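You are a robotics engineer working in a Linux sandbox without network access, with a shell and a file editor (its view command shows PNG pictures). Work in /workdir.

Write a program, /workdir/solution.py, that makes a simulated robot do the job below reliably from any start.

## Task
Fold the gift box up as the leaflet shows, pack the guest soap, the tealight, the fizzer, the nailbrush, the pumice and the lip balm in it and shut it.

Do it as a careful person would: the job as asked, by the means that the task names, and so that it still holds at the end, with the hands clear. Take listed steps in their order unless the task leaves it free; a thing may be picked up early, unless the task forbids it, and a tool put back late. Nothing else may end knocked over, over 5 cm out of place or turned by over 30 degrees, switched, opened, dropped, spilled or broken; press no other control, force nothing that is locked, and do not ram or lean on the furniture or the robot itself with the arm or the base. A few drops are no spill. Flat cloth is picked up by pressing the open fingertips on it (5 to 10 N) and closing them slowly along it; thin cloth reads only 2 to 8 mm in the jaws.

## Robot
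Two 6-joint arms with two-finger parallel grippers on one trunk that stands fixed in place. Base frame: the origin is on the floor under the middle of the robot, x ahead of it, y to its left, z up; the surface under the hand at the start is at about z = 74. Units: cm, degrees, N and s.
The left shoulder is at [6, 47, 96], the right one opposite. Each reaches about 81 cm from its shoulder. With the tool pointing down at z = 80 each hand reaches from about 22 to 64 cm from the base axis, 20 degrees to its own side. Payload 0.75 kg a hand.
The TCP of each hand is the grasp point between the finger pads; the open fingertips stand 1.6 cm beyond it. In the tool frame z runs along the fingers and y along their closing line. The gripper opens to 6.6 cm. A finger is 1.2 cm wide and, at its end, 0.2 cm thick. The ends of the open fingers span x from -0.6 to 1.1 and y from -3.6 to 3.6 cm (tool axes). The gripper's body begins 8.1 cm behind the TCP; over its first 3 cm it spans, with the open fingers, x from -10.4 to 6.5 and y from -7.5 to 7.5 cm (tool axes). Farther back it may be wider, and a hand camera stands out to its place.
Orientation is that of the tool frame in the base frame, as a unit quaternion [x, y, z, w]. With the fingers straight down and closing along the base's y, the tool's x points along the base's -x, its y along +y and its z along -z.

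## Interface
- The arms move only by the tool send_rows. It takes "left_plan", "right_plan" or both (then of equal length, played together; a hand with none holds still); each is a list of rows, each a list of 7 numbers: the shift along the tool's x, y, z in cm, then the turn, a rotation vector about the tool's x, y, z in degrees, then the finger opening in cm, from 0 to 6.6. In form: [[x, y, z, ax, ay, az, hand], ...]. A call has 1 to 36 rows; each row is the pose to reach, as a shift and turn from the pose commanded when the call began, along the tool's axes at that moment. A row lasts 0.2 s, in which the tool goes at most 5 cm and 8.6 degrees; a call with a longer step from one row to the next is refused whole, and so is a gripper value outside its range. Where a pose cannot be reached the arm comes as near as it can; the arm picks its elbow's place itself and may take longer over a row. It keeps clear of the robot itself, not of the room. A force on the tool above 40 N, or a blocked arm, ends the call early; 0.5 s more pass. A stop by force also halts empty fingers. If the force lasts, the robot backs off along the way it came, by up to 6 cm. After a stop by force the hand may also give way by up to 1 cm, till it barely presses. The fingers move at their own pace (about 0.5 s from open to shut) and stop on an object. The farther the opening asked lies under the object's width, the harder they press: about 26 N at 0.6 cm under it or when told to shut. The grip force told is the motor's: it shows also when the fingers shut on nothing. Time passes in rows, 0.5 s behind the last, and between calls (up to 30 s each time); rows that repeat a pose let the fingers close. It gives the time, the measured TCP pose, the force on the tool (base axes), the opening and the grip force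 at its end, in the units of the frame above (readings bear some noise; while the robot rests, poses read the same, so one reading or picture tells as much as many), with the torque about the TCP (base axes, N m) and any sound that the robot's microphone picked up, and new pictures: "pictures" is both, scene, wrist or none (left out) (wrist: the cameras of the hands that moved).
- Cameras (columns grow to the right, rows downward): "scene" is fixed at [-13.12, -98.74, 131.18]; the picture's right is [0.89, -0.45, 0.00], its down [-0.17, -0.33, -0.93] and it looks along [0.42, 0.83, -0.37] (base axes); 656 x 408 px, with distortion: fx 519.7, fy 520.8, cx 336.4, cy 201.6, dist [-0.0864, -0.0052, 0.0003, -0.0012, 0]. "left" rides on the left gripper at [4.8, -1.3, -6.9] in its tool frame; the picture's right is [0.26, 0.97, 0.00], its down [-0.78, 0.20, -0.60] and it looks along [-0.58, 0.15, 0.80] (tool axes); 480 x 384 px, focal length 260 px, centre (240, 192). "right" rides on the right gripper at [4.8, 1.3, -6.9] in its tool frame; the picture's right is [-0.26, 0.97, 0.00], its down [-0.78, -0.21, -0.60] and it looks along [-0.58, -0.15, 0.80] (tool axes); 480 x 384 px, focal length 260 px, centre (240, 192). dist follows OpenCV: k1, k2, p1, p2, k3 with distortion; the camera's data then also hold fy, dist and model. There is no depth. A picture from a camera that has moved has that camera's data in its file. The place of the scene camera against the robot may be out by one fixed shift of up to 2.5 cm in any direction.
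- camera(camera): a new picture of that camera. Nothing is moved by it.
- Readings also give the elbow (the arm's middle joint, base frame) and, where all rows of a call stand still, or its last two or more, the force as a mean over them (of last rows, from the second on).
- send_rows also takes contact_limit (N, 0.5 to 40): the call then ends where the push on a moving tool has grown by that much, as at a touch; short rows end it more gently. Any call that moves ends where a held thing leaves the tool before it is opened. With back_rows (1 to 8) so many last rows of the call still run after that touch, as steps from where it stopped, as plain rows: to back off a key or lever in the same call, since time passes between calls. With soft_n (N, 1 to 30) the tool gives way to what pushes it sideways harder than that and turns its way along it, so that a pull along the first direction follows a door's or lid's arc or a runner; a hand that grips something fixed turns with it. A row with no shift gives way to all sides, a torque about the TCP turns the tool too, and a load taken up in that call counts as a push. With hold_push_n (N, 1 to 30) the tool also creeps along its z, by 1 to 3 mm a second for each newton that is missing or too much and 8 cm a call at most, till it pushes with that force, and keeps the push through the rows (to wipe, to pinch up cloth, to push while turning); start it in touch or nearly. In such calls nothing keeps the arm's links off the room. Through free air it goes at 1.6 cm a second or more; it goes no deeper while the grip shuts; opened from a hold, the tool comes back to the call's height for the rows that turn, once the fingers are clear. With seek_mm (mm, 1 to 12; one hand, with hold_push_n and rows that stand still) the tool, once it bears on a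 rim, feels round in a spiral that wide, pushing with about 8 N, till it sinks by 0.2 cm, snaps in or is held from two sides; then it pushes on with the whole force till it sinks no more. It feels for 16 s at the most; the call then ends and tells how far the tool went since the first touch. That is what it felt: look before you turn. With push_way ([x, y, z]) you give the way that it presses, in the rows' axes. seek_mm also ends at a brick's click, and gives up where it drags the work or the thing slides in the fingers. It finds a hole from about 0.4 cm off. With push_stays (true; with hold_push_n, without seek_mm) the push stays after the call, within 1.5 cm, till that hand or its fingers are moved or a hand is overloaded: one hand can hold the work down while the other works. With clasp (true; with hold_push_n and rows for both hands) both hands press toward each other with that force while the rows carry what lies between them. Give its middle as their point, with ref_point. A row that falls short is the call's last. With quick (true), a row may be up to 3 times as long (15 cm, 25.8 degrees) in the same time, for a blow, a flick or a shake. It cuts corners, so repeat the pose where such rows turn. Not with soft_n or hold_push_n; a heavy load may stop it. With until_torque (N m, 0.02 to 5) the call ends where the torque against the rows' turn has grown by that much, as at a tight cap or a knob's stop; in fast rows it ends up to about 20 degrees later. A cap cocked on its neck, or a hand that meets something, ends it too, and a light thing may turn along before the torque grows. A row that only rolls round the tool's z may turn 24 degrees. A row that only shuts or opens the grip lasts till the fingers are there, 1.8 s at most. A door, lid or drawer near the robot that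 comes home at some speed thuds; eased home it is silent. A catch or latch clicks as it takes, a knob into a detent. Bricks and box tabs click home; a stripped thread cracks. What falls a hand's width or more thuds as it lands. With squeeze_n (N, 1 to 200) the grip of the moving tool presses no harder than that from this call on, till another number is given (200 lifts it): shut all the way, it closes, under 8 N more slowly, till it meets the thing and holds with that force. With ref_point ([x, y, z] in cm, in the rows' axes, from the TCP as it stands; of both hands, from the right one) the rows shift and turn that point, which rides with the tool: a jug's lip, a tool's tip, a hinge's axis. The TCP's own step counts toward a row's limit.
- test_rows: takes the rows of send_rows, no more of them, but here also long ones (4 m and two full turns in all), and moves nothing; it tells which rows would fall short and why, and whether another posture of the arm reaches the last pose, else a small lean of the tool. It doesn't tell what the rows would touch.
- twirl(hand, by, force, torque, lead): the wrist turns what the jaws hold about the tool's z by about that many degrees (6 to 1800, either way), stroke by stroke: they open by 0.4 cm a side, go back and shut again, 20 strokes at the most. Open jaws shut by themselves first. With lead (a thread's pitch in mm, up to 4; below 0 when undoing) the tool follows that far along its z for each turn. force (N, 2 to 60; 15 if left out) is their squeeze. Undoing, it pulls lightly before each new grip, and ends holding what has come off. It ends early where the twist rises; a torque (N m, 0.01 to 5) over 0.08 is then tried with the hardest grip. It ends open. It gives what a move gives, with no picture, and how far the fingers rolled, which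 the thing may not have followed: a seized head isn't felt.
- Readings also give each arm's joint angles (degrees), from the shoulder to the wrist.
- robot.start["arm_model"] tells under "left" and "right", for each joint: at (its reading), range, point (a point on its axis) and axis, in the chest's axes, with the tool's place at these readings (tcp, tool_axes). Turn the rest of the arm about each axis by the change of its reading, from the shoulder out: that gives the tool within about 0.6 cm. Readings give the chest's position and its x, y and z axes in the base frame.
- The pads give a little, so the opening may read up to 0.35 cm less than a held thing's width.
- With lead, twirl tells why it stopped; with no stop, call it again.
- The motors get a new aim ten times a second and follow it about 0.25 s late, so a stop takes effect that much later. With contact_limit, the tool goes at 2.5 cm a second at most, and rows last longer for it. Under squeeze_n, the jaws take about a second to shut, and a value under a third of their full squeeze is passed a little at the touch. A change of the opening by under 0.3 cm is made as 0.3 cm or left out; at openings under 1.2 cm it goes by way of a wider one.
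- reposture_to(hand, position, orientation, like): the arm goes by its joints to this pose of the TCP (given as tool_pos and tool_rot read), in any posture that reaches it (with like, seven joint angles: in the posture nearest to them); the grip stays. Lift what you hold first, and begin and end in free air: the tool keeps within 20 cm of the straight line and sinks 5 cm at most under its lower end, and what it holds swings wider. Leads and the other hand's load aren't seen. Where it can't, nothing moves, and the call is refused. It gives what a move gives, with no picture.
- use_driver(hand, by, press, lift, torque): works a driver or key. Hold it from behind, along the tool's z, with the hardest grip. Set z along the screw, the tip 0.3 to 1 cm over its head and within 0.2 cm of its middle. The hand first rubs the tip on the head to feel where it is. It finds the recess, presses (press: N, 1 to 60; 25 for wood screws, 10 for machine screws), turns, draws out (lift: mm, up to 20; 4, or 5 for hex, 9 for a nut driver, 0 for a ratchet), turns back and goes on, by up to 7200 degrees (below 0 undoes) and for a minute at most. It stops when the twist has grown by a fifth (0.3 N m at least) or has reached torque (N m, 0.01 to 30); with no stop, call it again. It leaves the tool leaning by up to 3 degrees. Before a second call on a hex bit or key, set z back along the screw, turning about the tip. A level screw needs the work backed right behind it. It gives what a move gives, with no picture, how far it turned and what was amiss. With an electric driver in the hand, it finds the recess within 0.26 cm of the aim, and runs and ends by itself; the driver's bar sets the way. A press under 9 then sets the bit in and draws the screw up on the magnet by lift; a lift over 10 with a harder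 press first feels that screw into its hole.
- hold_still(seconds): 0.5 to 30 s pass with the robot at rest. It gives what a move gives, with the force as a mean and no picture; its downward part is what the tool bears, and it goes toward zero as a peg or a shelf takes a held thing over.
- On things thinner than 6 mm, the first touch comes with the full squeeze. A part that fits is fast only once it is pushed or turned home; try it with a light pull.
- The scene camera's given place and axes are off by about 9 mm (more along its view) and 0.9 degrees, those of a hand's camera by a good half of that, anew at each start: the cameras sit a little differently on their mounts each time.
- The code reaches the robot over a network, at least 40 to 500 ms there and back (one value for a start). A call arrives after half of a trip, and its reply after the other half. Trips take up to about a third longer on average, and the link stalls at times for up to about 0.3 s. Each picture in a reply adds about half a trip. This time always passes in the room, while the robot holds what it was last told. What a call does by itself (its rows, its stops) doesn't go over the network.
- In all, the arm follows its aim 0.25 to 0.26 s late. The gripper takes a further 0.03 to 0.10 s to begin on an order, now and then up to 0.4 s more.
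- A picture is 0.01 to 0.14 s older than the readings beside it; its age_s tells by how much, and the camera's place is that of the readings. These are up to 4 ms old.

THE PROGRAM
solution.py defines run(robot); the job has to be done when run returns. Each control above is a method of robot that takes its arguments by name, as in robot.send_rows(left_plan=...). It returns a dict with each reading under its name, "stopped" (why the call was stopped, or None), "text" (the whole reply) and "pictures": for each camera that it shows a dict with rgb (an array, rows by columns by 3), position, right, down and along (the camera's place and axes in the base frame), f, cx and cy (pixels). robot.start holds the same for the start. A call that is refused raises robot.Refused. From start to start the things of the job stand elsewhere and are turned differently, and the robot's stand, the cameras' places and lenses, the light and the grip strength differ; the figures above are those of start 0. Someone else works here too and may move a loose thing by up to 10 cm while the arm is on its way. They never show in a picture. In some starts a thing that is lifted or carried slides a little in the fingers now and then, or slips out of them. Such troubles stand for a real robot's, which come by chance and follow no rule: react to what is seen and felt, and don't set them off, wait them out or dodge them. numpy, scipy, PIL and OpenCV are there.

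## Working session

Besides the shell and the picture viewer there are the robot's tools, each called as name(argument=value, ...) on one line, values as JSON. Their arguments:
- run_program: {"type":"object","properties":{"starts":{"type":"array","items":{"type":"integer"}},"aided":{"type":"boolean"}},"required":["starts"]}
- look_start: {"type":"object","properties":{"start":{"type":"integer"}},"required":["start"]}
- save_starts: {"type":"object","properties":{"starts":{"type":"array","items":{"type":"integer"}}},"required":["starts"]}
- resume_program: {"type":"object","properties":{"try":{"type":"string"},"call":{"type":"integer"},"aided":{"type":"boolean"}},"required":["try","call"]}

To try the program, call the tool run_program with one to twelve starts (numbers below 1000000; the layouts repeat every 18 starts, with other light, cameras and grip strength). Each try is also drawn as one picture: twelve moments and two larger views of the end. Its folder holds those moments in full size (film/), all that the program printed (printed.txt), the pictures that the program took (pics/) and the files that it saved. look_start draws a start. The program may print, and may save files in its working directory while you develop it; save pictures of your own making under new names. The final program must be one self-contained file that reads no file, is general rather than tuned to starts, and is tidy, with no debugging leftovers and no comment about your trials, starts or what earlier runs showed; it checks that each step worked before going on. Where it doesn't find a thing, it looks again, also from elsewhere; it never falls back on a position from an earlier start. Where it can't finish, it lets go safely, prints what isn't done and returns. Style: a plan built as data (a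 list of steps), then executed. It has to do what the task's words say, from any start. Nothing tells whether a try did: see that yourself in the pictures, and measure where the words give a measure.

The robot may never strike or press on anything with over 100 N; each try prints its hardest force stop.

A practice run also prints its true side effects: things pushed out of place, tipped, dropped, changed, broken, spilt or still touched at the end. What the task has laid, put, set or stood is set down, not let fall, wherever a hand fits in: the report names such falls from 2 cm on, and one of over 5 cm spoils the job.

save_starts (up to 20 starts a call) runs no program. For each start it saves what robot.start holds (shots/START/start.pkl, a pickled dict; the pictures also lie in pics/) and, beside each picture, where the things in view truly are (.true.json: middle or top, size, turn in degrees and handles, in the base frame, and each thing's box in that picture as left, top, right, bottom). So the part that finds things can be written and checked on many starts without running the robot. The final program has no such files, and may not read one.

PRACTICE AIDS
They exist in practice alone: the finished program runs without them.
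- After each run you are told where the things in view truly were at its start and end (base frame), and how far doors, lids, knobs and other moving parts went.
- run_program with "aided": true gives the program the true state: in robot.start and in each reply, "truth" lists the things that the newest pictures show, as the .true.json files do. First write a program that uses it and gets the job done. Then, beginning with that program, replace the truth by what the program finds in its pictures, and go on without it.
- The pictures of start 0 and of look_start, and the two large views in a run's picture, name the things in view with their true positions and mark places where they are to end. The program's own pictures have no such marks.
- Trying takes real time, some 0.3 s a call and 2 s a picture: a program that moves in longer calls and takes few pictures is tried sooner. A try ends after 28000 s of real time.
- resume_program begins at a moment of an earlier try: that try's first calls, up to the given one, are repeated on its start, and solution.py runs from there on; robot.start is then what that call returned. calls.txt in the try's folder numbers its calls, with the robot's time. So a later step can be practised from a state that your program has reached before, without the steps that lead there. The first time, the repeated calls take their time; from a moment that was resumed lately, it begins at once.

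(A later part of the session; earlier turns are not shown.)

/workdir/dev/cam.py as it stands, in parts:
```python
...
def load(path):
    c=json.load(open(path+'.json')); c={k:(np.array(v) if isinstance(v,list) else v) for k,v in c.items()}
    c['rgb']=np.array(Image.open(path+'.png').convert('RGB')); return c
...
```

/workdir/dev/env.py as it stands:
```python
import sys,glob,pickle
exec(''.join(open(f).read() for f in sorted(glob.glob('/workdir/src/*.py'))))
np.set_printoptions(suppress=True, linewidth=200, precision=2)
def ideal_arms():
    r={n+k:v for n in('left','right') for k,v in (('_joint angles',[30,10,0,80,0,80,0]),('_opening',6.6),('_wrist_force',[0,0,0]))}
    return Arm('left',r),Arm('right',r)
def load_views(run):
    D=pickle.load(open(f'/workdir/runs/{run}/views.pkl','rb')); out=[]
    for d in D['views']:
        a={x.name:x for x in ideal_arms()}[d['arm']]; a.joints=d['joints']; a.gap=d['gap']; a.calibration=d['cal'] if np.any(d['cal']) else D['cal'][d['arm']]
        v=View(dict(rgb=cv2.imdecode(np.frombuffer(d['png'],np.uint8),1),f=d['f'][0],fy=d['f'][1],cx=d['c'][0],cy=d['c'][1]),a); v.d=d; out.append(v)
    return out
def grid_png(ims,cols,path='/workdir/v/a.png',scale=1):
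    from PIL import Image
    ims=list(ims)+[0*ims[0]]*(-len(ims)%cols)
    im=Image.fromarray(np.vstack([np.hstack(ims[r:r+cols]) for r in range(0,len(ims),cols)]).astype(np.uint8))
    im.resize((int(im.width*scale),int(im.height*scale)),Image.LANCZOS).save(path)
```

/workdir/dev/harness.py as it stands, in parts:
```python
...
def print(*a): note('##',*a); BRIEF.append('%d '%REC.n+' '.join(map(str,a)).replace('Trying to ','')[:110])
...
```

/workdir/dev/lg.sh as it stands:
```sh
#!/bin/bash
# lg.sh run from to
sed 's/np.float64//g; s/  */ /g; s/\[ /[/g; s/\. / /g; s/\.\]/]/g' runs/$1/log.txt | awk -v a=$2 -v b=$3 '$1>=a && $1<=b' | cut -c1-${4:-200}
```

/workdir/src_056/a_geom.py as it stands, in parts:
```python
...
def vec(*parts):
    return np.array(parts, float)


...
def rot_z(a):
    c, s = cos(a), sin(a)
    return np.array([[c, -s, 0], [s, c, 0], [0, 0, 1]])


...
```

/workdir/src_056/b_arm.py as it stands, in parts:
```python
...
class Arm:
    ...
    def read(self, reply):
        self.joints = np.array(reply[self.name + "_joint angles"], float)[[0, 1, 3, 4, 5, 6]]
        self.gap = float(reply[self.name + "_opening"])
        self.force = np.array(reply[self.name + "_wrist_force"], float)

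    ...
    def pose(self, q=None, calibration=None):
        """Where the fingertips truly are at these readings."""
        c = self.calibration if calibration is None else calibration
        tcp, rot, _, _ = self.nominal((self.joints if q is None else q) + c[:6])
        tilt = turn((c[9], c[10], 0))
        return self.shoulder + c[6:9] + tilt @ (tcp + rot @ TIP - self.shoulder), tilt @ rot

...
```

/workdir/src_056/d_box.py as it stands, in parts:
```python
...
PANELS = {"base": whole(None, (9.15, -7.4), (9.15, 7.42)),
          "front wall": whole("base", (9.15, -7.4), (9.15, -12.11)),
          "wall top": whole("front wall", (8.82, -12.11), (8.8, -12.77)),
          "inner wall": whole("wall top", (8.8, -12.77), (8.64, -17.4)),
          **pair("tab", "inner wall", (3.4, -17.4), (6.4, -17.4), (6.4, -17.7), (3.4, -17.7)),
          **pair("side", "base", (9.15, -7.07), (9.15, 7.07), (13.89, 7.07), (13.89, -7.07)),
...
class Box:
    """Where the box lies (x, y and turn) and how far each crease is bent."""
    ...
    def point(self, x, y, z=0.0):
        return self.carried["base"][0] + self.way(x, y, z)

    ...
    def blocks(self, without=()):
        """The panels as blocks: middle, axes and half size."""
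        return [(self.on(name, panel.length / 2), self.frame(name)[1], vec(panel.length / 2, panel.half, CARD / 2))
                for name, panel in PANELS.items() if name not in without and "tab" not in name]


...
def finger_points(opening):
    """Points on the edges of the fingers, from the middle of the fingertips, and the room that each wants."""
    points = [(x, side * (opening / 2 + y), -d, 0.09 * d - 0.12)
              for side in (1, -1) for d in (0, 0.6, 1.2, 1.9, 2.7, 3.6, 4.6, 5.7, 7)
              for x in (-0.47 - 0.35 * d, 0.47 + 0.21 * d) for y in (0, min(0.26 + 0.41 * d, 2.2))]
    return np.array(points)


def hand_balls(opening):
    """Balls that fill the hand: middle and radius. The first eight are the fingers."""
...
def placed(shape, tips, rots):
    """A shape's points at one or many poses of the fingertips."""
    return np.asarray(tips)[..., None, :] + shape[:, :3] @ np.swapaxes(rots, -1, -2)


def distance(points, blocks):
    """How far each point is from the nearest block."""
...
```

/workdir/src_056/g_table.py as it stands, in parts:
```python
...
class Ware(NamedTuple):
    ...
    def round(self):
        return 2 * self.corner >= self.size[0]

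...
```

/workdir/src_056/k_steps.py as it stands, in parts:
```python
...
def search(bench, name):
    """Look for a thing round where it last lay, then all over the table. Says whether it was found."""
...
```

View /workdir/v/a.png

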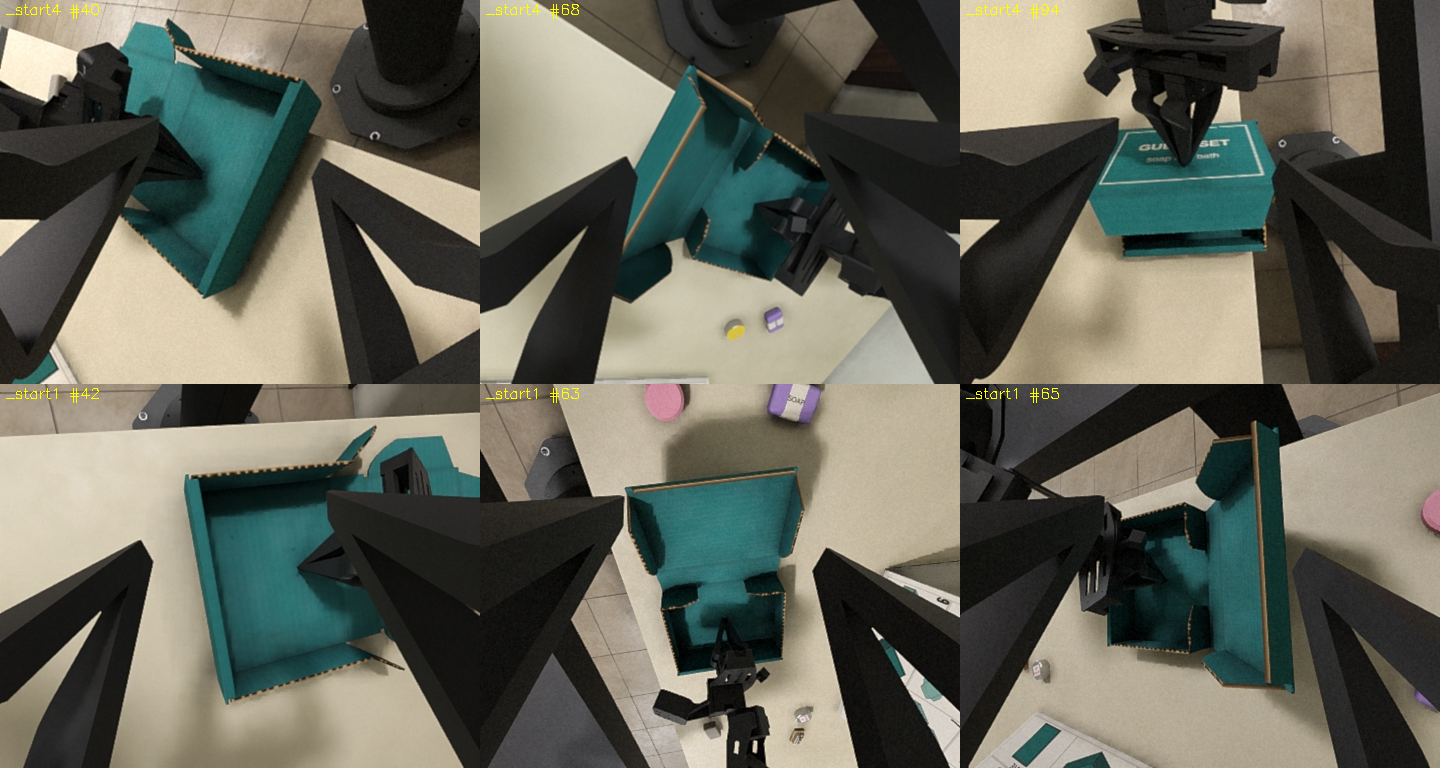

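```bash
cd /workdir && for s in 18 20 23 24 28 30 31 32; do echo -n "$s: "; ls runs/056_start$s/pics | grep png | tail -22 | tr '\n' ' ' | sed 's/.png//g'; echo; done; for r in 23:448 24:395 30:461 31:432; do s=${r%:*}; c=${r#*:}; echo "=== $s"; dev/lg.sh 056_start$s $((c+5)) $((c+20)) 150 | grep -v "miss\|glance" | sed 's/ spy / /'; done
```

```text
18: 543_right 543_scene 544_left 544_scene 545_right 545_scene 546_right 546_scene 547_right 547_scene 548_left 548_scene 549_right 549_scene 550_left 550_scene 551_right 551_scene 552_left 552_scene 553_right 553_scene 
20: 566_right 566_scene 567_left 567_right 567_scene 568_left 568_right 568_scene 569_left 569_scene 570_right 570_scene 571_right 571_scene 572_right 572_scene 573_left 573_scene 574_right 574_scene 575_right 575_scene 
23: 596_right 596_scene 597_left 597_right 597_scene 598_left 598_right 598_scene 599_left 599_scene 600_right 600_scene 601_right 601_scene 602_right 602_scene 603_left 603_scene 604_right 604_scene 605_right 605_scene 
24: 536_right 536_scene 537_left 537_right 537_scene 538_left 538_right 538_scene 539_left 539_scene 540_right 540_scene 541_right 541_scene 542_right 542_scene 543_left 543_scene 544_right 544_scene 545_right 545_scene 
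28: 426_right 426_scene 427_left 427_right 427_scene 428_left 428_right 428_scene 429_left 429_scene 430_right 430_scene 431_right 431_scene 432_right 432_scene 433_left 433_scene 434_right 434_scene 435_right 435_scene 
30: 603_scene 604_left 604_right 604_scene 605_right 605_scene 606_left 606_scene 607_left 607_scene 608_left 608_scene 609_right 609_scene 610_right 610_scene 611_left 611_scene 612_left 612_scene 613_right 613_scene 
31: 521_right 521_scene 522_left 522_scene 523_right 523_scene 524_left 524_scene 525_right 525_scene 526_left 526_scene 527_right 527_scene 528_left 528_scene 529_right 529_scene 530_left 530_scene 531_right 531_scene 
32: 510_right 510_scene 511_right 511_scene 512_left 512_scene 513_left 513_scene 514_left 514_scene 515_right 515_scene 516_right 516_scene 517_right 517_scene 518_right 518_scene 519_right 519_scene 520_right 520_scene 
=== 23
453 1292 box [37.1 7.3 180 ] l [0.1 -7.3 5.7] F[5 -4 29] r [0.2 24.6 19.3] F[-2 -1 4]
453 1292 prepared right q [22 9 122 73 54 -118] hold [31 38 100 40 57 36]
454 1301 BW=91 lid=20 box [37.1 7.3 180 ] l [0.1 -7.3 5.7] F[1 -4 28] r [0.6 6 9.8] F[7 9 3]
455 1304 lid=56 LF=72 box [37.8 7.8 -177 ] l [0 -7.3 5.6] F[7 -10 31] r [0.4 3.5 8 ] F[13 27 17]
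456 1307 FW=89 lid=57 LF=69 box [37.4 9 -176 ] l [0.3 -9 8.8] F[-7 7 -5] r [0.6 3.6 7.9] F[3 5 6]
457 1310 lid=54 LF=103 box [37.6 9.2 -177 ] l [0.2 -5.9 9.2] F[8 -7 2] r [0.6 3.8 8.1] F[3 7 7]
458 1312 lid=56 LF=112 box [37.5 9.3 -176 ] l [0.1 -5.4 8.7] F[6 -9 1] r [0.7 3.7 8 ] F[5 11 10]
459 1314 LF=126 box [37.2 9.5 -175 ] l [0 -4.5 8.5] F[5 -7 2] r [0.6 3.7 8 ] F[1 8 9]
460 1316 BW=90 lid=57 LF=128 box [37.2 9.5 -175 ] l [0.1 -4.3 8.4] F[7 -15 5] r [0.6 3.7 8 ] F[0 9 8]
461 1318 BW=88 lid=59 box [37.3 9.5 -176 ] l [0 -4.2 8.3] F[5 -21 6] r [0.6 3.8 8 ] F[-1 10 9]
462 1320 BW=86 lid=63 LF=127 box [37.3 9.5 -176 ] l [-0 -4.3 7.9] F[-4 -15 7] r [0.5 3.9 7.8] F[3 17 14]
463 1323 BW=84 lid=70 LF=122 box [37.3 9.5 -176 ] l [-0.1 -4.6 6.9] F[-3 -19 8] r [0.5 4 7.4] F[9 21 15]
464 1325 BW=85 lid=73 LF=119 RLW=88 box [37.4 9.5 -176 ] l [-0 -4.8 6.3] F[-4 -22 7] r [0.6 4 7.2] F[10 24 20]
465 1327 lid=75 LF=116 box [37.5 9.4 -177 ] l [-0 -5.1 5.6] F[-5 -24 6] r [0.5 3.8 7.1] F[11 27 23]
466 1329 !! stopped in row 3 (right hand): the force on the tool passed its limit at 40 N (the reading []
466 1329 LF=113 box [37.7 9.2 -175 ] l [0 -5.4 5.5] F[3 -2 2] r [0.7 3.5 7.1] F[-0 0 0]
466 1329 ## Trying to shut the lid: stopped in row 3 (right hand): the force on the tool passed its limit at 40 N (the readings are from after the sto
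467 1332 LLW=91 lid=74 LF=75 box [37.7 9.2 -175 ] l [-2 -8.4 10.1] F[1 0 -6] r [0.7 3.5 7.3] F[-1 -0 1]
468 1336 BW=65 lid=50 box [37.7 9.2 -175 ] l [-2.1 -8.4 10.2] F[1 1 -5] r [1 6.1 12.3] F[-7 -7 -5]
=== 24
400 1125 box [40.4 -0.7 -179.3] l [0.4 -7.4 5.3] F[4 -4 26] r [0 24.8 19.1] F[0 -0 4]
400 1125 prepared right q [8 10 117 63 62 -116] hold [34 42 91 53 49 56]
401 1134 BW=90 lid=30 box [40.4 -0.7 -179.3] l [0.3 -7.4 5.3] F[2 -7 23] r [0.5 5.2 9.1] F[6 6 4]
402 1136 BW=91 lid=60 box [40.4 -0.7 -179.3] l [0.3 -7.4 5.3] F[2 -6 25] r [-0 2.9 7.9] F[10 14 9]
403 1139 FW=90 lid=59 LF=63 box [40.6 -0.4 -179.3] l [0.1 -10 8.7] F[-9 7 -5] r [0.1 2.9 7.9] F[6 6 4]
404 1142 BW=90 lid=62 LF=82 box [40.6 -0.4 -179.3] l [-0.2 -6.7 9.7] F[9 -9 4] r [0.2 2.8 7.9] F[3 6 4]
405 1144 lid=70 LF=84 box [40.6 -0.4 -179.3] l [-0.2 -6.4 9.1] F[8 -10 2] r [0.4 2.5 7.4] F[1 5 6]
406 1146 BW=85 lid=76 LF=83 box [40.6 -0.4 -179.3] l [-0.2 -6.1 8.7] F[8 -12 3] r [0.5 2.4 7.4] F[6 9 5]
407 1148 BW=86 LLW=90 lid=78 LF=82 box [40.6 -0.4 -179.3] l [0 -5.6 8.5] F[8 -14 2] r [0.7 2.4 7.4] F[4 8 4]
408 1150 lid=81 LF=66 box [40.6 -0.4 -179.3] l [1.4 -3.5 8.8] F[7 -8 2] r [1.6 1.5 7.5] F[4 4 4]
409 1152 BW=88 lid=82 LF=63 box [40.6 -0.4 -179.3] l [1.1 -4.1 8 ] F[0 1 3] r [1.9 1.2 6.9] F[5 5 4]
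410 1155 BW=90 lid=83 LF=54 box [40.6 -0.4 -179.3] l [0.7 -4.8 6.8] F[-0 1 3] r [1.9 1.1 6.5] F[5 4 6]
411 1157 BW=91 lid=84 LF=45 box [40.6 -0.4 -179.3] l [0.7 -4.9 6.3] F[0 0 5] r [1.9 1 6.3] F[5 7 7]
412 1159 BW=89 lid=87 LF=34 box [40.6 -0.4 -179.3] l [0.6 -4.9 6.1] F[1 -1 8] r [1.9 0.9 6.1] F[3 4 8]
413 1161 FW=89 lid=88 LF=28 box [40.6 -0.4 -179.3] l [0.6 -4.8 6.1] F[1 0 6] r [1.7 0.8 6 ] F[5 6 10]
414 1164 FW=90 LF=27 box [40.6 -0.4 -179.3] l [0 -10.1 8.8] F[-9 6 -6] r [1.6 0.7 6.1] F[4 4 10]
415 1166 FW=89 LF=19 box [40.6 -0.4 -179.3] l [-0 -10.2 8.7] F[-8 6 -5] r [-0.3 1.7 5.9] F[5 4 12]
=== 30
466 1303 BW=91 LBE=90 lid=19 box [37.1 -7.4 0.6] l [-0.6 6.1 9.8] F[-7 8 4] r [-0 -7.2 5.5] F[-2 -6 24]
467 1306 LBE=103 lid=58 LF=65 RBE=103 box [37.3 -7.5 -1.4] l [-0.2 3.1 8 ] F[-12 24 16] r [0.1 -7.3 5.4] F[-1 -7 25]
468 1309 FW=89 LBE=93 lid=60 LF=60 RBE=92 box [37.4 -8.2 -1.4] l [-0.3 3.1 7.9] F[-4 7 5] r [-0.2 -9.8 8.8] F[8 4 -5]
469 1312 BW=90 LBE=90 lid=63 LF=78 RBE=90 box [37.4 -8.2 -1.4] l [-0.5 3 7.9] F[-3 6 5] r [-0.2 -6.6 9.9] F[-8 -6 3]
470 1314 lid=69 LF=87 box [37.3 -8.2 -1.4] l [-0.5 2.9 7.5] F[-2 7 7] r [-0.1 -6.3 9.3] F[-10 -10 3]
471 1316 BW=85 LBE=89 lid=76 LF=85 box [37.3 -8.1 -1.4] l [-0.8 2.7 7.3] F[0 6 4] r [-0 -6.1 8.7] F[-7 -10 3]
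472 1318 lid=78 LF=83 box [37.3 -8.1 -1.4] l [-1.1 2.5 7.4] F[-2 8 3] r [-0.3 -5.3 8.4] F[-8 -12 2]
473 1320 BW=86 lid=79 LF=81 box [37.3 -8.1 -1.4] l [-1.2 2.4 7.6] F[-2 9 3] r [-0.3 -4.8 8.4] F[-7 -15 3]
474 1322 LF=80 box [37.1 -6.5 0.6] l [-0.9 0.6 7.7] F[-6 17 12] r [-0.2 -6.2 8.4] F[1 -10 13]
475 1324 LF=79 box [37.1 -6.5 0.6] l [-0.8 0.4 7.6] F[-8 21 18] r [-0.3 -6.2 8.3] F[-4 -14 23]
476 1326 LF=78 box [37.1 -6.5 0.6] l [-0.8 0.3 7.7] F[-9 23 21] r [-0.2 -6.2 8.3] F[-8 -15 31]
477 1328 !! stopped in row 4 (right hand): the force on the tool passed its limit at 40 N (the reading []
477 1328 LF=69 box [37.3 -6.4 0.6] l [-0.7 0.1 7.8] F[1 -1 0] r [-0.2 -6.7 8 ] F[-0 0 -2]
477 1328 ## Trying to shut the lid: stopped in row 4 (right hand): the force on the tool passed its limit at 40 N (the readings are from after the sto
478 1332 LF=68 RLW=92 box [37.3 -6.4 0.6] l [-0.9 2.8 12.8] F[6 -8 -6] r [-0.2 -6.7 8 ] F[-1 -2 -2]
479 1335 BW=72 lid=57 LF=64 box [37.3 -6.3 0.6] l [-1 2.7 13 ] F[6 -7 -6] r [0.1 -8.4 14.5] F[-1 1 -6]
481 1340 lid=46 box [37.3 -6.3 0.6] l [4.8 37.1 34.7] F[-0 0 -4] r [0.1 -8.4 14.6] F[-1 1 -5]
=== 31
437 1095 box [38.7 -4.9 -179.2] l [0.2 -6.9 5.5] F[7 -9 26] r [-0.2 24.9 19 ] F[-0 0 4]
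437 1095 prepared right q [-1 9 120 60 69 62] hold [42 43 88 50 45 -136]
438 1103 BW=90 LBE=90 lid=18 RBE=90 box [38.7 -5 -179.2] l [0.3 -7.1 5.5] F[4 -8 26] r [0.4 6 10 ] F[5 5 4]
439 1105 BW=91 LBE=101 lid=53 LF=64 RBE=102 box [39.3 -4.7 -177.2] l [0.3 -7 5.5] F[3 -8 26] r [0.3 3.6 8.2] F[14 23 16]
440 1108 FW=89 LBE=91 LF=57 RBE=92 box [39.1 -3.2 -177.2] l [0.3 -9 8.8] F[-8 8 -5] r [0.5 3.7 8.2] F[3 4 6]
441 1110 lid=46 LF=88 RBE=91 box [39.3 -2.9 -179.2] l [0.2 -5.8 9.9] F[8 -11 2] r [0.4 4.1 8.5] F[3 7 9]
442 1112 LBE=90 lid=48 LF=100 box [39.3 -2.9 -179.2] l [0.2 -5.3 9.1] F[7 -11 1] r [0.5 4 8.4] F[4 10 13]
443 1113 lid=47 LF=119 RBE=90 box [39 -2.5 -177.2] l [0.3 -4.2 8.6] F[5 -10 1] r [0.5 4 8.5] F[3 7 11]
444 1114 LF=137 box [38.5 -2.1 -175.2] l [0.3 -2.8 8.6] F[5 -11 2] r [0.5 4.1 8.5] F[1 6 7]
445 1116 lid=45 LF=141 box [38.5 -2.1 -176.2] l [0.2 -2.5 9 ] F[9 -20 5] r [0.4 4.2 8.5] F[-0 10 10]
446 1118 BW=86 LBE=89 lid=55 LF=135 RBE=89 box [38.6 -2.1 -176.2] l [0.2 -3 7.9] F[1 -10 7] r [0.4 4.2 8.3] F[6 16 18]
447 1119 BW=82 lid=64 LF=130 box [38.8 -2 -177.2] l [0.2 -3.4 6.9] F[1 -13 7] r [0.5 4.3 7.9] F[7 17 20]
448 1120 BW=83 lid=66 RLW=88 box [39 -2.1 -177.2] l [0.2 -3.7 6.4] F[4 -20 9] r [0.4 4.2 7.9] F[8 17 22]
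449 1122 BW=84 lid=69 LF=127 box [39.2 -2.2 -178.2] l [0.1 -4.1 5.9] F[0 -18 8] r [0.5 4.1 7.6] F[9 21 25]
450 1124 !! stopped in row 4 (right hand): the force on the tool passed its limit at 40 N (the reading []
450 1124 lid=68 LF=124 box [39.3 -2.2 -179.2] l [0.2 -4.1 5.7] F[-0 1 0] r [0.3 4.1 7.7] F[1 1 -1]
450 1124 ## Trying to shut the lid: stopped in row 4 (right hand): the force on the tool passed its limit at 40 N (the readings are from after the sto
451 1126 BW=87 lid=62 LF=74 box [39.5 -2.2 -177.2] l [-0.6 -7.8 10.3] F[-7 8 -4] r [0.7 4 7.9] F[-2 1 1]
452 1129 BW=60 LLW=89 lid=43 box [39.4 -0.6 -179.2] l [-0.4 -6.3 10.3] F[-8 6 -5] r [0.7 8.1 13.4] F[-8 -5 -6]
```

```bash
cd /workdir && cat > dev/t1.py <<'E'
exec(open('/workdir/dev/env.py').read())
for run,n,place,ang,hold in (('056_start18',408,(37.4,-2.9,180.3),(91,58,67),'left'),('056_start20',498,(37.9,-6.9,-177.6),(91,53,66),'left'),('056_start28',364,(37,-7.3,-179.2),(91,54,64),'left'),('056_start24',402,(40.4,-.7,-179.3),(91,60,63),'left'),('056_start31',439,(39.3,-4.7,-177.2),(91,53,64),'left'),('056_start30',467,(37.3,-7.5,-1.4),(91,58,65),'right')):
    e=[e for e in pickle.load(open(f'/workdir/runs/{run}/log.pkl','rb')) if e['n']==n][0]
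    box=Box(place,{'back wall':ang[0],'lid':ang[1],'flap':ang[2],'right wing':90,'left wing':90})
    R=rot_z(place[2]); O=box.point(0,0)
    for arm in ideal_arms():
        arm.read(e['reply']); arm.calibration=e['arms'][arm.name]['cal']; tip,rot=arm.pose()
        bl=[b for b,nm in zip(box.blocks(),[k for k in PANELS if 'tab' not in k]) if nm in('flap','lid')]
        fp=finger_points(0); d=distance(placed(fp,tip,rot),bl); hb=hand_balls(0); d2=distance(placed(hb,tip,rot),bl)-hb[:,3]
        print(run[-2:],arm.name==hold and 'hold' or 'push','x',(R.T@rot[:,0]).round(2),'z',(R.T@rot[:,2]).round(2),'finger %.2f'%d.min(),fp[d.argmin(),:3].round(1),'ball %.2f'%d2.min(),hb[d2.argmin()].round(1))
E
python dev/t1.py; ls runs/056_start18/pics/4[0-2]*.png | tr '\n' ' ' | sed 's/runs.056_start18.pics.//g'; grep -n "^40[5-9]\|^41[01]" runs/056_start18/calls.txt | cut -c1-200
```

```text
18 hold x [0.53 0.62 0.58] z [ 0.17  0.6  -0.78] finger 0.26 [ 1.2 -1.7 -3.6] ball 0.41 [-0.4 -1.2 -5.5  2. ]
18 push x [-0.17  0.68 -0.71] z [ 0.2  -0.68 -0.7 ] finger 0.12 [ 0.5 -0.3  0. ] ball 0.38 [-0.1 -0.5 -1.   0.8]
20 hold x [-0.54 -0.61 -0.58] z [ 0.18  0.6  -0.78] finger 0.20 [-2.1  2.1 -4.6] ball 0.26 [-0.4  1.2 -5.5  2. ]
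20 push x [-0.66 -0.51  0.55] z [-0.02 -0.72 -0.7 ] finger 0.08 [-0.5  0.3  0. ] ball 0.30 [-0.1  0.5 -1.   0.8]
28 hold x [-0.78 -0.41 -0.48] z [ 0.17  0.6  -0.78] finger 0.30 [-2.1  2.1 -4.6] ball 0.25 [-0.4  1.2 -5.5  2. ]
28 push x [-0.17  0.68 -0.72] z [ 0.18 -0.69 -0.7 ] finger 0.07 [ 0.5 -0.3  0. ] ball 0.31 [-0.1 -0.5 -1.   0.8]
24 hold x [0.52 0.62 0.58] z [ 0.17  0.6  -0.78] finger 0.04 [ 1.2 -1.7 -3.6] ball 0.30 [-0.4 -1.2 -5.5  2. ]
24 push x [ 0.    0.62 -0.78] z [ 0.01 -0.78 -0.62] finger 0.20 [ 0.5 -0.3  0. ] ball 0.53 [-0.1 -0.5 -1.   0.8]
31 hold x [-0.79 -0.38 -0.48] z [ 0.18  0.59 -0.78] finger 0.23 [-2.1  2.1 -4.6] ball 0.11 [-0.4  1.2 -5.5  2. ]
31 push x [-0.04 -0.62  0.79] z [-0.03 -0.79 -0.62] finger 0.21 [-0.5 -0.3  0. ] ball 0.48 [-0.1 -0.5 -1.   0.8]
30 push x [-0.02  0.54 -0.84] z [ 0.02 -0.84 -0.54] finger 0.17 [ 0.5 -0.3  0. ] ball 0.51 [-0.1 -0.5 -1.   0.8]
30 hold x [-0.94  0.12  0.31] z [-0.18  0.59 -0.78] finger 0.28 [ 1.2  1.7 -3.6] ball -0.07 [-0.4  1.2 -5.5  2. ]
404_left.png 406_right.png 411_right.png 415_right.png 416_right.png 426_right.png 427_right.png 428_right.png 405:405 1124.0 s send_rows
406:406 1129.4 s send_rows
407:407 1137.8 s send_rows
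408:408 1140.5 s send_rows
409:409 1143.2 s send_rows
410:410 1145.7 s send_rows
411:411 1147.5 s send_rows
```

```bash
cd /workdir && cat > dev/fr.py <<'E'
# fr.py runs: the pinch of the front roll
exec(open('/workdir/dev/env.py').read())
import re
for run in sys.argv[1:]:
    L=pickle.load(open(f'/workdir/runs/{run}/log.pkl','rb')); txt=open(f'/workdir/runs/{run}/log.txt').read()
    a=int(re.search(r'(\d+) \d+ == step 4',txt).group(1)); m=re.search(r'(\d+) \d+ == step 5',txt); b=int(m.group(1)) if m else 10**6
    Vs=pickle.load(open(f'/workdir/runs/{run}/views.pkl','rb'))['views']
    ks=[i for i,e in enumerate(L) if a<e['n']<=b and e['kw'].get('squeeze_n')==10]
    print('==',run,a,b,len(ks))
    for i in ks[:1]:
        p=[v for v in Vs if 'post' in v and v['n']<=L[i]['n']][-1]['post'][0]; R=rot_z(p[2]); O=vec(*p[:2],74)
        n=[x for x in('left','right') if x+'_plan' in L[i]['kw'] and L[i]['kw'][x+'_plan'][0][6]>0][0]
        arm={x.name:x for x in ideal_arms()}[n]
        for e in L[i-8:i+4]:
            r=e['reply']; arm.read(r); arm.calibration=e['arms'][n]['cal']; tip,rot=arm.pose(); t=(tip-O)@R; am=(arm.pose(e['arms'][n]['aim'])[0]-O)@R
            tilt=np.degrees(np.arcsin((R.T@rot[:,2])[1]))
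            print('  %d y%.1f z%.2f aim %.1f %.1f tilt%.0f g%.1f/%.1f G%.0f F%s'%(e['n'],t[1],t[2],am[1],am[2],tilt,arm.gap,e['kw'].get(n+'_plan',[[0]*7])[-1][6],r[n+'_finger_force'],(arm.force@R).round()[1:]),'click'*r.get('text','').count('click'),(r.get('stopped') or '')[:20])
E
python dev/fr.py 056_start{18,20,21,25,27,28,32}
```

```text
== 056_start18 119 160 1
  145 y-5.7 z1.78 aim -5.0 1.3 tilt-0 g3.7/3.6 G5 F[-5. 12.]  
  146 y-5.9 z0.57 aim -5.6 -0.4 tilt-0 g3.3/3.3 G1 F[-1.  1.]  stopped in row 4 (le
  147 y-5.9 z0.57 aim -5.6 -0.4 tilt-1 g3.3/3.3 G1 F[-20.  17.]  
  148 y-6.2 z0.57 aim -5.7 0.3 tilt-0 g2.7/2.5 G9 F[7. 2.]  
  149 y-6.5 z0.57 aim -5.9 0.6 tilt0 g2.1/1.8 G22 F[ 8. -0.]  
  150 y-6.9 z0.53 aim -6.2 0.6 tilt-0 g1.4/1.2 G13 F[ 4. -1.]  
  151 y-7.1 z0.58 aim -7.1 0.4 tilt-0 g0.8/0.0 G28 F[11.  1.]  
  152 y-7.3 z1.89 aim -7.1 2.2 tilt-0 g1.6/1.6 G1 F[ 6. -6.]  
  153 y-7.1 z2.02 aim -7.1 2.2 tilt-0 g0.9/0.0 G9 F[ 1. -2.]  
  154 y-7.1 z1.83 aim -7.6 1.0 tilt-0 g0.9/0.0 G9 F[ 0. 12.] clickclick 
  155 y-6.9 z1.82 aim -7.1 1.6 tilt1 g2.4/2.4 G0 F[ 7. -4.]  
  156 y-7.0 z7.03 aim -6.9 7.1 tilt-0 g0.0/0.0 G25 F[-12.   2.]  
== 056_start20 218 264 1
  247 y-5.9 z1.71 aim -4.8 1.3 tilt-0 g3.6/3.6 G3 F[ 7. -0.]  stopped in row 3 (le
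  248 y-5.9 z1.43 aim -4.8 1.3 tilt-1 g3.7/3.6 G4 F[-15.   8.]  
  249 y-6.1 z0.65 aim -5.4 -0.4 tilt-0 g3.4/3.3 G4 F[-0. 19.]  
  250 y-6.4 z0.61 aim -5.5 0.3 tilt-0 g2.7/2.5 G11 F[4. 3.]  
  251 y-6.7 z0.66 aim -5.8 0.5 tilt-0 g2.0/1.8 G10 F[4. 3.]  
  252 y-7.0 z0.67 aim -6.1 0.5 tilt-0 g1.4/1.2 G14 F[-3. -0.]  
  253 y-7.3 z0.67 aim -7.1 0.4 tilt-0 g0.8/0.0 G25 F[ 0. -0.]  
  254 y-7.5 z1.76 aim -7.1 2.2 tilt-1 g1.6/1.6 G0 F[ 3. -6.]  
  255 y-7.4 z1.85 aim -7.1 2.2 tilt-1 g0.8/0.0 G21 F[-1. -2.]  
  256 y-7.3 z1.85 aim -7.6 0.9 tilt-0 g0.8/0.0 G21 F[-6. 15.]  
  257 y-7.3 z1.76 aim -7.9 0.2 tilt-1 g0.8/0.0 G21 F[-7. 20.]  
  258 y-7.3 z1.67 aim -8.3 -0.6 tilt-1 g0.8/0.0 G22 F[-2. 25.] clickclick 
== 056_start21 119 1000000 1
  144 y-5.8 z1.95 aim -4.8 1.3 tilt-1 g3.7/3.6 G6 F[-5. 14.]  
  145 y-6.1 z0.53 aim -5.4 -0.4 tilt-1 g3.1/3.3 G26 F[-2.  2.]  stopped in row 4 (le
  146 y-6.0 z0.54 aim -5.4 -0.4 tilt-0 g3.4/3.3 G12 F[-6. 15.]  
  147 y-6.4 z0.51 aim -5.5 0.3 tilt0 g2.9/2.5 G19 F[ 9. -2.]  
  148 y-6.4 z0.47 aim -5.7 0.6 tilt0 g2.7/1.8 G26 F[11. -5.]  
  149 y-6.4 z0.57 aim -6.0 0.6 tilt1 g2.6/1.2 G30 F[12. -8.]  
  150 y-6.6 z0.49 aim -7.1 0.4 tilt1 g2.6/0.0 G29 F[17. -7.]  
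  151 y-7.2 z0.71 aim -7.1 2.2 tilt-1 g2.2/1.6 G30 F[ 14. -17.]  
  152 y-7.2 z0.71 aim -7.1 2.2 tilt-1 g2.2/0.0 G10 F[ 14. -16.]  
  153 y-7.2 z0.53 aim -7.6 0.9 tilt-1 g2.2/0.0 G11 F[5. 0.]  
  154 y-7.2 z0.63 aim -8.0 0.1 tilt-1 g2.2/0.0 G11 F[6. 8.]  
  155 y-7.3 z0.58 aim -8.3 -0.7 tilt-1 g2.2/0.0 G11 F[ 3. 14.]  
== 056_start25 143 1000000 1
  175 y-5.8 z1.55 aim -5.1 1.2 tilt-0 g3.7/3.6 G4 F[-19.   7.]  
  176 y-6.1 z0.52 aim -5.7 -0.5 tilt-1 g3.3/3.3 G2 F[-12.   1.]  stopped in row 5 (le
  177 y-6.2 z0.47 aim -5.7 -0.5 tilt-1 g3.0/3.3 G23 F[-4. 19.]  
  178 y-6.2 z0.48 aim -5.7 0.3 tilt-0 g3.1/2.5 G20 F[10.  2.]  
  179 y-6.5 z0.44 aim -5.9 0.6 tilt-0 g2.6/1.8 G26 F[11. -2.]  
  180 y-6.6 z0.45 aim -6.2 0.6 tilt1 g2.2/1.2 G32 F[14. -1.]  
  181 y-6.7 z0.45 aim -7.1 0.4 tilt1 g2.2/0.0 G31 F[17. -4.]  
  182 y-7.3 z0.56 aim -7.1 2.2 tilt-1 g2.2/1.6 G20 F[ 15. -12.]  
  183 y-7.3 z0.56 aim -7.1 2.2 tilt-1 g2.2/0.0 G11 F[ 16. -12.]  
  184 y-7.3 z0.51 aim -7.7 0.8 tilt-1 g2.2/0.0 G10 F[-8.  3.]  
  185 y-7.3 z0.51 aim -8.1 -0.1 tilt-1 g2.2/0.0 G10 F[9. 9.]  
  186 y-7.3 z0.51 aim -8.5 -1.0 tilt-1 g2.2/0.0 G10 F[ 6. 16.]  
== 056_start27 108 1000000 1
  139 y-5.8 z1.14 aim -4.8 1.3 tilt-0 g3.7/3.6 G5 F[-15.   4.]  
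  140 y-6.1 z0.49 aim -5.4 -0.3 tilt-0 g3.1/3.3 G24 F[3. 1.]  stopped in row 4 (ri
  141 y-6.1 z0.53 aim -5.4 -0.3 tilt-0 g3.0/3.3 G23 F[-17.  20.]  
  142 y-6.3 z0.45 aim -5.5 0.3 tilt0 g2.7/2.5 G13 F[5. 0.]  
  143 y-6.5 z0.45 aim -5.8 0.5 tilt0 g2.3/1.8 G32 F[ 3. -2.]  
  144 y-6.5 z0.45 aim -6.1 0.5 tilt0 g2.2/1.2 G30 F[ 8. -4.]  
  145 y-6.6 z0.50 aim -7.1 0.4 tilt0 g2.2/0.0 G29 F[12. -3.]  
  146 y-7.1 z0.85 aim -7.1 2.2 tilt-1 g2.1/1.6 G27 F[ 17. -19.]  
  147 y-7.1 z0.93 aim -7.1 2.2 tilt-1 g2.1/0.0 G10 F[ 14. -18.]  
  148 y-7.1 z0.72 aim -7.5 1.1 tilt-1 g2.2/0.0 G11 F[ 5. -2.]  
  149 y-7.1 z0.51 aim -7.8 0.4 tilt-1 g2.2/0.0 G11 F[6. 2.]  
  150 y-7.1 z0.47 aim -8.1 -0.3 tilt-1 g2.2/0.0 G11 F[1. 9.]  
== 056_start28 122 163 1
  147 y-5.8 z1.58 aim -4.8 1.3 tilt-0 g3.7/3.6 G3 F[-0. -0.]  stopped in row 3 (le
  148 y-5.7 z1.53 aim -4.8 1.3 tilt-0 g3.8/3.6 G6 F[-15.  10.]  
  149 y-5.9 z0.62 aim -5.4 -0.4 tilt-0 g3.4/3.3 G4 F[-5. 20.]  
  150 y-6.3 z0.63 aim -5.5 0.3 tilt-0 g2.7/2.5 G10 F[2. 3.]  
  151 y-6.5 z0.68 aim -5.7 0.6 tilt0 g2.2/1.8 G18 F[ 2. -2.]  
  152 y-6.8 z0.70 aim -6.0 0.6 tilt-0 g1.6/1.2 G19 F[2. 1.]  
  153 y-7.2 z0.65 aim -7.1 0.4 tilt-0 g0.8/0.0 G17 F[ 8. -0.]  
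  154 y-7.2 z1.76 aim -7.1 2.2 tilt-0 g1.6/1.6 G0 F[ 9. -6.]  
  155 y-7.2 z1.85 aim -7.1 2.2 tilt-0 g0.9/0.0 G10 F[ 6. -1.]  
  156 y-7.2 z1.80 aim -7.6 0.9 tilt-0 g0.9/0.0 G11 F[-6. 13.]  
  157 y-7.3 z1.48 aim -8.0 0.1 tilt-0 g0.9/0.0 G11 F[-4. 17.] clickclick 
  158 y-6.9 z1.55 aim -7.1 1.6 tilt0 g2.4/2.4 G0 F[ 3. -4.]  
== 056_start32 147 192 1
  176 y-6.0 z1.89 aim -4.8 1.3 tilt-1 g3.5/3.6 G5 F[-0. -0.]  stopped in row 3 (le
  177 y-6.0 z1.52 aim -4.8 1.3 tilt-1 g3.5/3.6 G6 F[-16.  10.]  
  178 y-6.1 z0.69 aim -5.4 -0.4 tilt-0 g3.4/3.3 G4 F[-12.  18.]  
  179 y-6.3 z0.69 aim -5.5 0.3 tilt-0 g2.7/2.5 G12 F[3. 4.]  
  180 y-6.6 z0.70 aim -5.7 0.6 tilt-0 g2.2/1.8 G24 F[0. 2.]  
  181 y-7.0 z0.72 aim -6.0 0.6 tilt-0 g1.5/1.2 G15 F[5. 1.]  
  182 y-7.2 z0.71 aim -7.1 0.4 tilt-0 g0.8/0.0 G20 F[ 7. -0.]  
  183 y-7.4 z1.82 aim -7.1 2.2 tilt-0 g1.6/1.6 G0 F[ 2. -6.]  
  184 y-7.3 z1.82 aim -7.1 2.2 tilt-0 g1.0/0.0 G9 F[ 9. -1.]  
  185 y-7.3 z1.64 aim -7.6 0.9 tilt-0 g1.0/0.0 G9 F[-8. 12.]  
  186 y-7.3 z1.28 aim -8.0 0.1 tilt-0 g1.0/0.0 G9 F[ 3. 14.]  
  187 y-7.3 z0.70 aim -8.3 -0.7 tilt-0 g1.0/0.0 G8 F[ 2. 13.]  
```

```bash
cd /workdir && cat > dev/t2.py <<'E'
import pickle,re,sys
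for s in (18,20,23,24,26,28,30,31,32,21,25,27):
    run=f'056_start{s}'; L=pickle.load(open(f'runs/{run}/log.pkl','rb')); Vs=pickle.load(open(f'runs/{run}/views.pkl','rb'))['views']
    k=[e for e in L if e['kw'].get('squeeze_n')==10][0]['n']; i=[j for j,e in enumerate(L) if e['n']==k][0]
    n=[x for x in('left','right') if x+'_plan' in L[i]['kw'] and L[i]['kw'][x+'_plan'][0][6]>0][0]
    f=lambda v:' '.join('%s=%.0f'%(''.join(w[0] for w in p.split()).upper(),v['truth'][p]['now']) for p in('left side','right side','left front ear','right front ear','front wall','wall top','inner wall') if p in v['truth'])
    print(s,n[0],f([v for v in Vs if v['n']<k][-1]),'|',f([v for v in Vs if v['n']>k][0]),'|',' '.join('%.1f:%.0f'%(e['reply'][n+'_opening'],e['reply'][n+'_finger_force']) for e in L[i-5:i-1]))
E
python dev/t2.py
```

```text
18 l LS=86 RS=86 LFE=86 RFE=88 FW=3 WT=-1 IW=-1 | LS=89 RS=90 LFE=90 RFE=90 FW=89 WT=83 IW=96 | 2.7:9 2.1:22 1.4:13 0.8:28
20 l LS=88 RS=86 LFE=81 RFE=90 FW=6 WT=-1 IW=-0 | LS=90 RS=89 LFE=81 RFE=90 FW=89 WT=92 IW=88 | 2.7:11 2.0:10 1.4:14 0.8:25
23 l LS=89 RS=87 LFE=89 RFE=88 FW=4 WT=-1 IW=-1 | LS=90 RS=90 LFE=90 RFE=90 FW=89 WT=94 IW=86 | 2.7:10 2.3:27 1.8:26 0.8:29
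24 l LS=85 RS=87 LFE=80 RFE=87 FW=2 WT=6 IW=-1 | LS=89 RS=90 LFE=90 RFE=90 FW=89 WT=89 IW=90 | 2.7:9 2.1:14 1.4:13 0.8:25
26 l LS=86 RS=92 LFE=89 RFE=88 FW=8 WT=0 IW=0 | LS=90 RS=91 LFE=90 RFE=90 FW=89 WT=92 IW=87 | 2.7:8 2.2:16 1.3:8 0.8:15
28 l LS=90 RS=85 LFE=84 RFE=87 FW=3 WT=-0 IW=-1 | LS=90 RS=90 LFE=84 RFE=87 FW=89 WT=94 IW=85 | 2.7:10 2.2:18 1.6:19 0.8:17
30 r LS=92 RS=85 LFE=90 RFE=84 FW=6 WT=0 IW=-0 | LS=91 RS=90 LFE=90 RFE=90 FW=89 WT=92 IW=87 | 2.6:7 2.0:10 1.4:12 0.8:24
31 l LS=90 RS=90 LFE=84 RFE=88 FW=5 WT=-0 IW=-0 | LS=90 RS=90 LFE=90 RFE=90 FW=89 WT=94 IW=85 | 2.7:10 2.3:26 1.5:20 0.8:33
32 l LS=88 RS=90 LFE=82 RFE=89 FW=7 WT=-0 IW=0 | LS=90 RS=90 LFE=82 RFE=89 FW=90 WT=70 IW=108 | 2.7:12 2.2:24 1.5:15 0.8:20
21 l LS=86 RS=92 LFE=85 RFE=87 FW=4 WT=-1 IW=-1 | LS=86 RS=92 LFE=85 RFE=88 FW=4 WT=-1 IW=74 | 2.9:19 2.7:26 2.6:30 2.6:29
25 l LS=90 RS=92 LFE=84 RFE=89 FW=6 WT=-0 IW=-0 | LS=90 RS=92 LFE=84 RFE=89 FW=6 WT=-0 IW=-0 | 3.1:20 2.6:26 2.2:32 2.2:31
27 r LS=86 RS=89 LFE=87 RFE=82 FW=6 WT=1 IW=0 | LS=86 RS=89 LFE=87 RFE=82 FW=6 WT=1 IW=0 | 2.7:13 2.3:32 2.2:30 2.2:29
```

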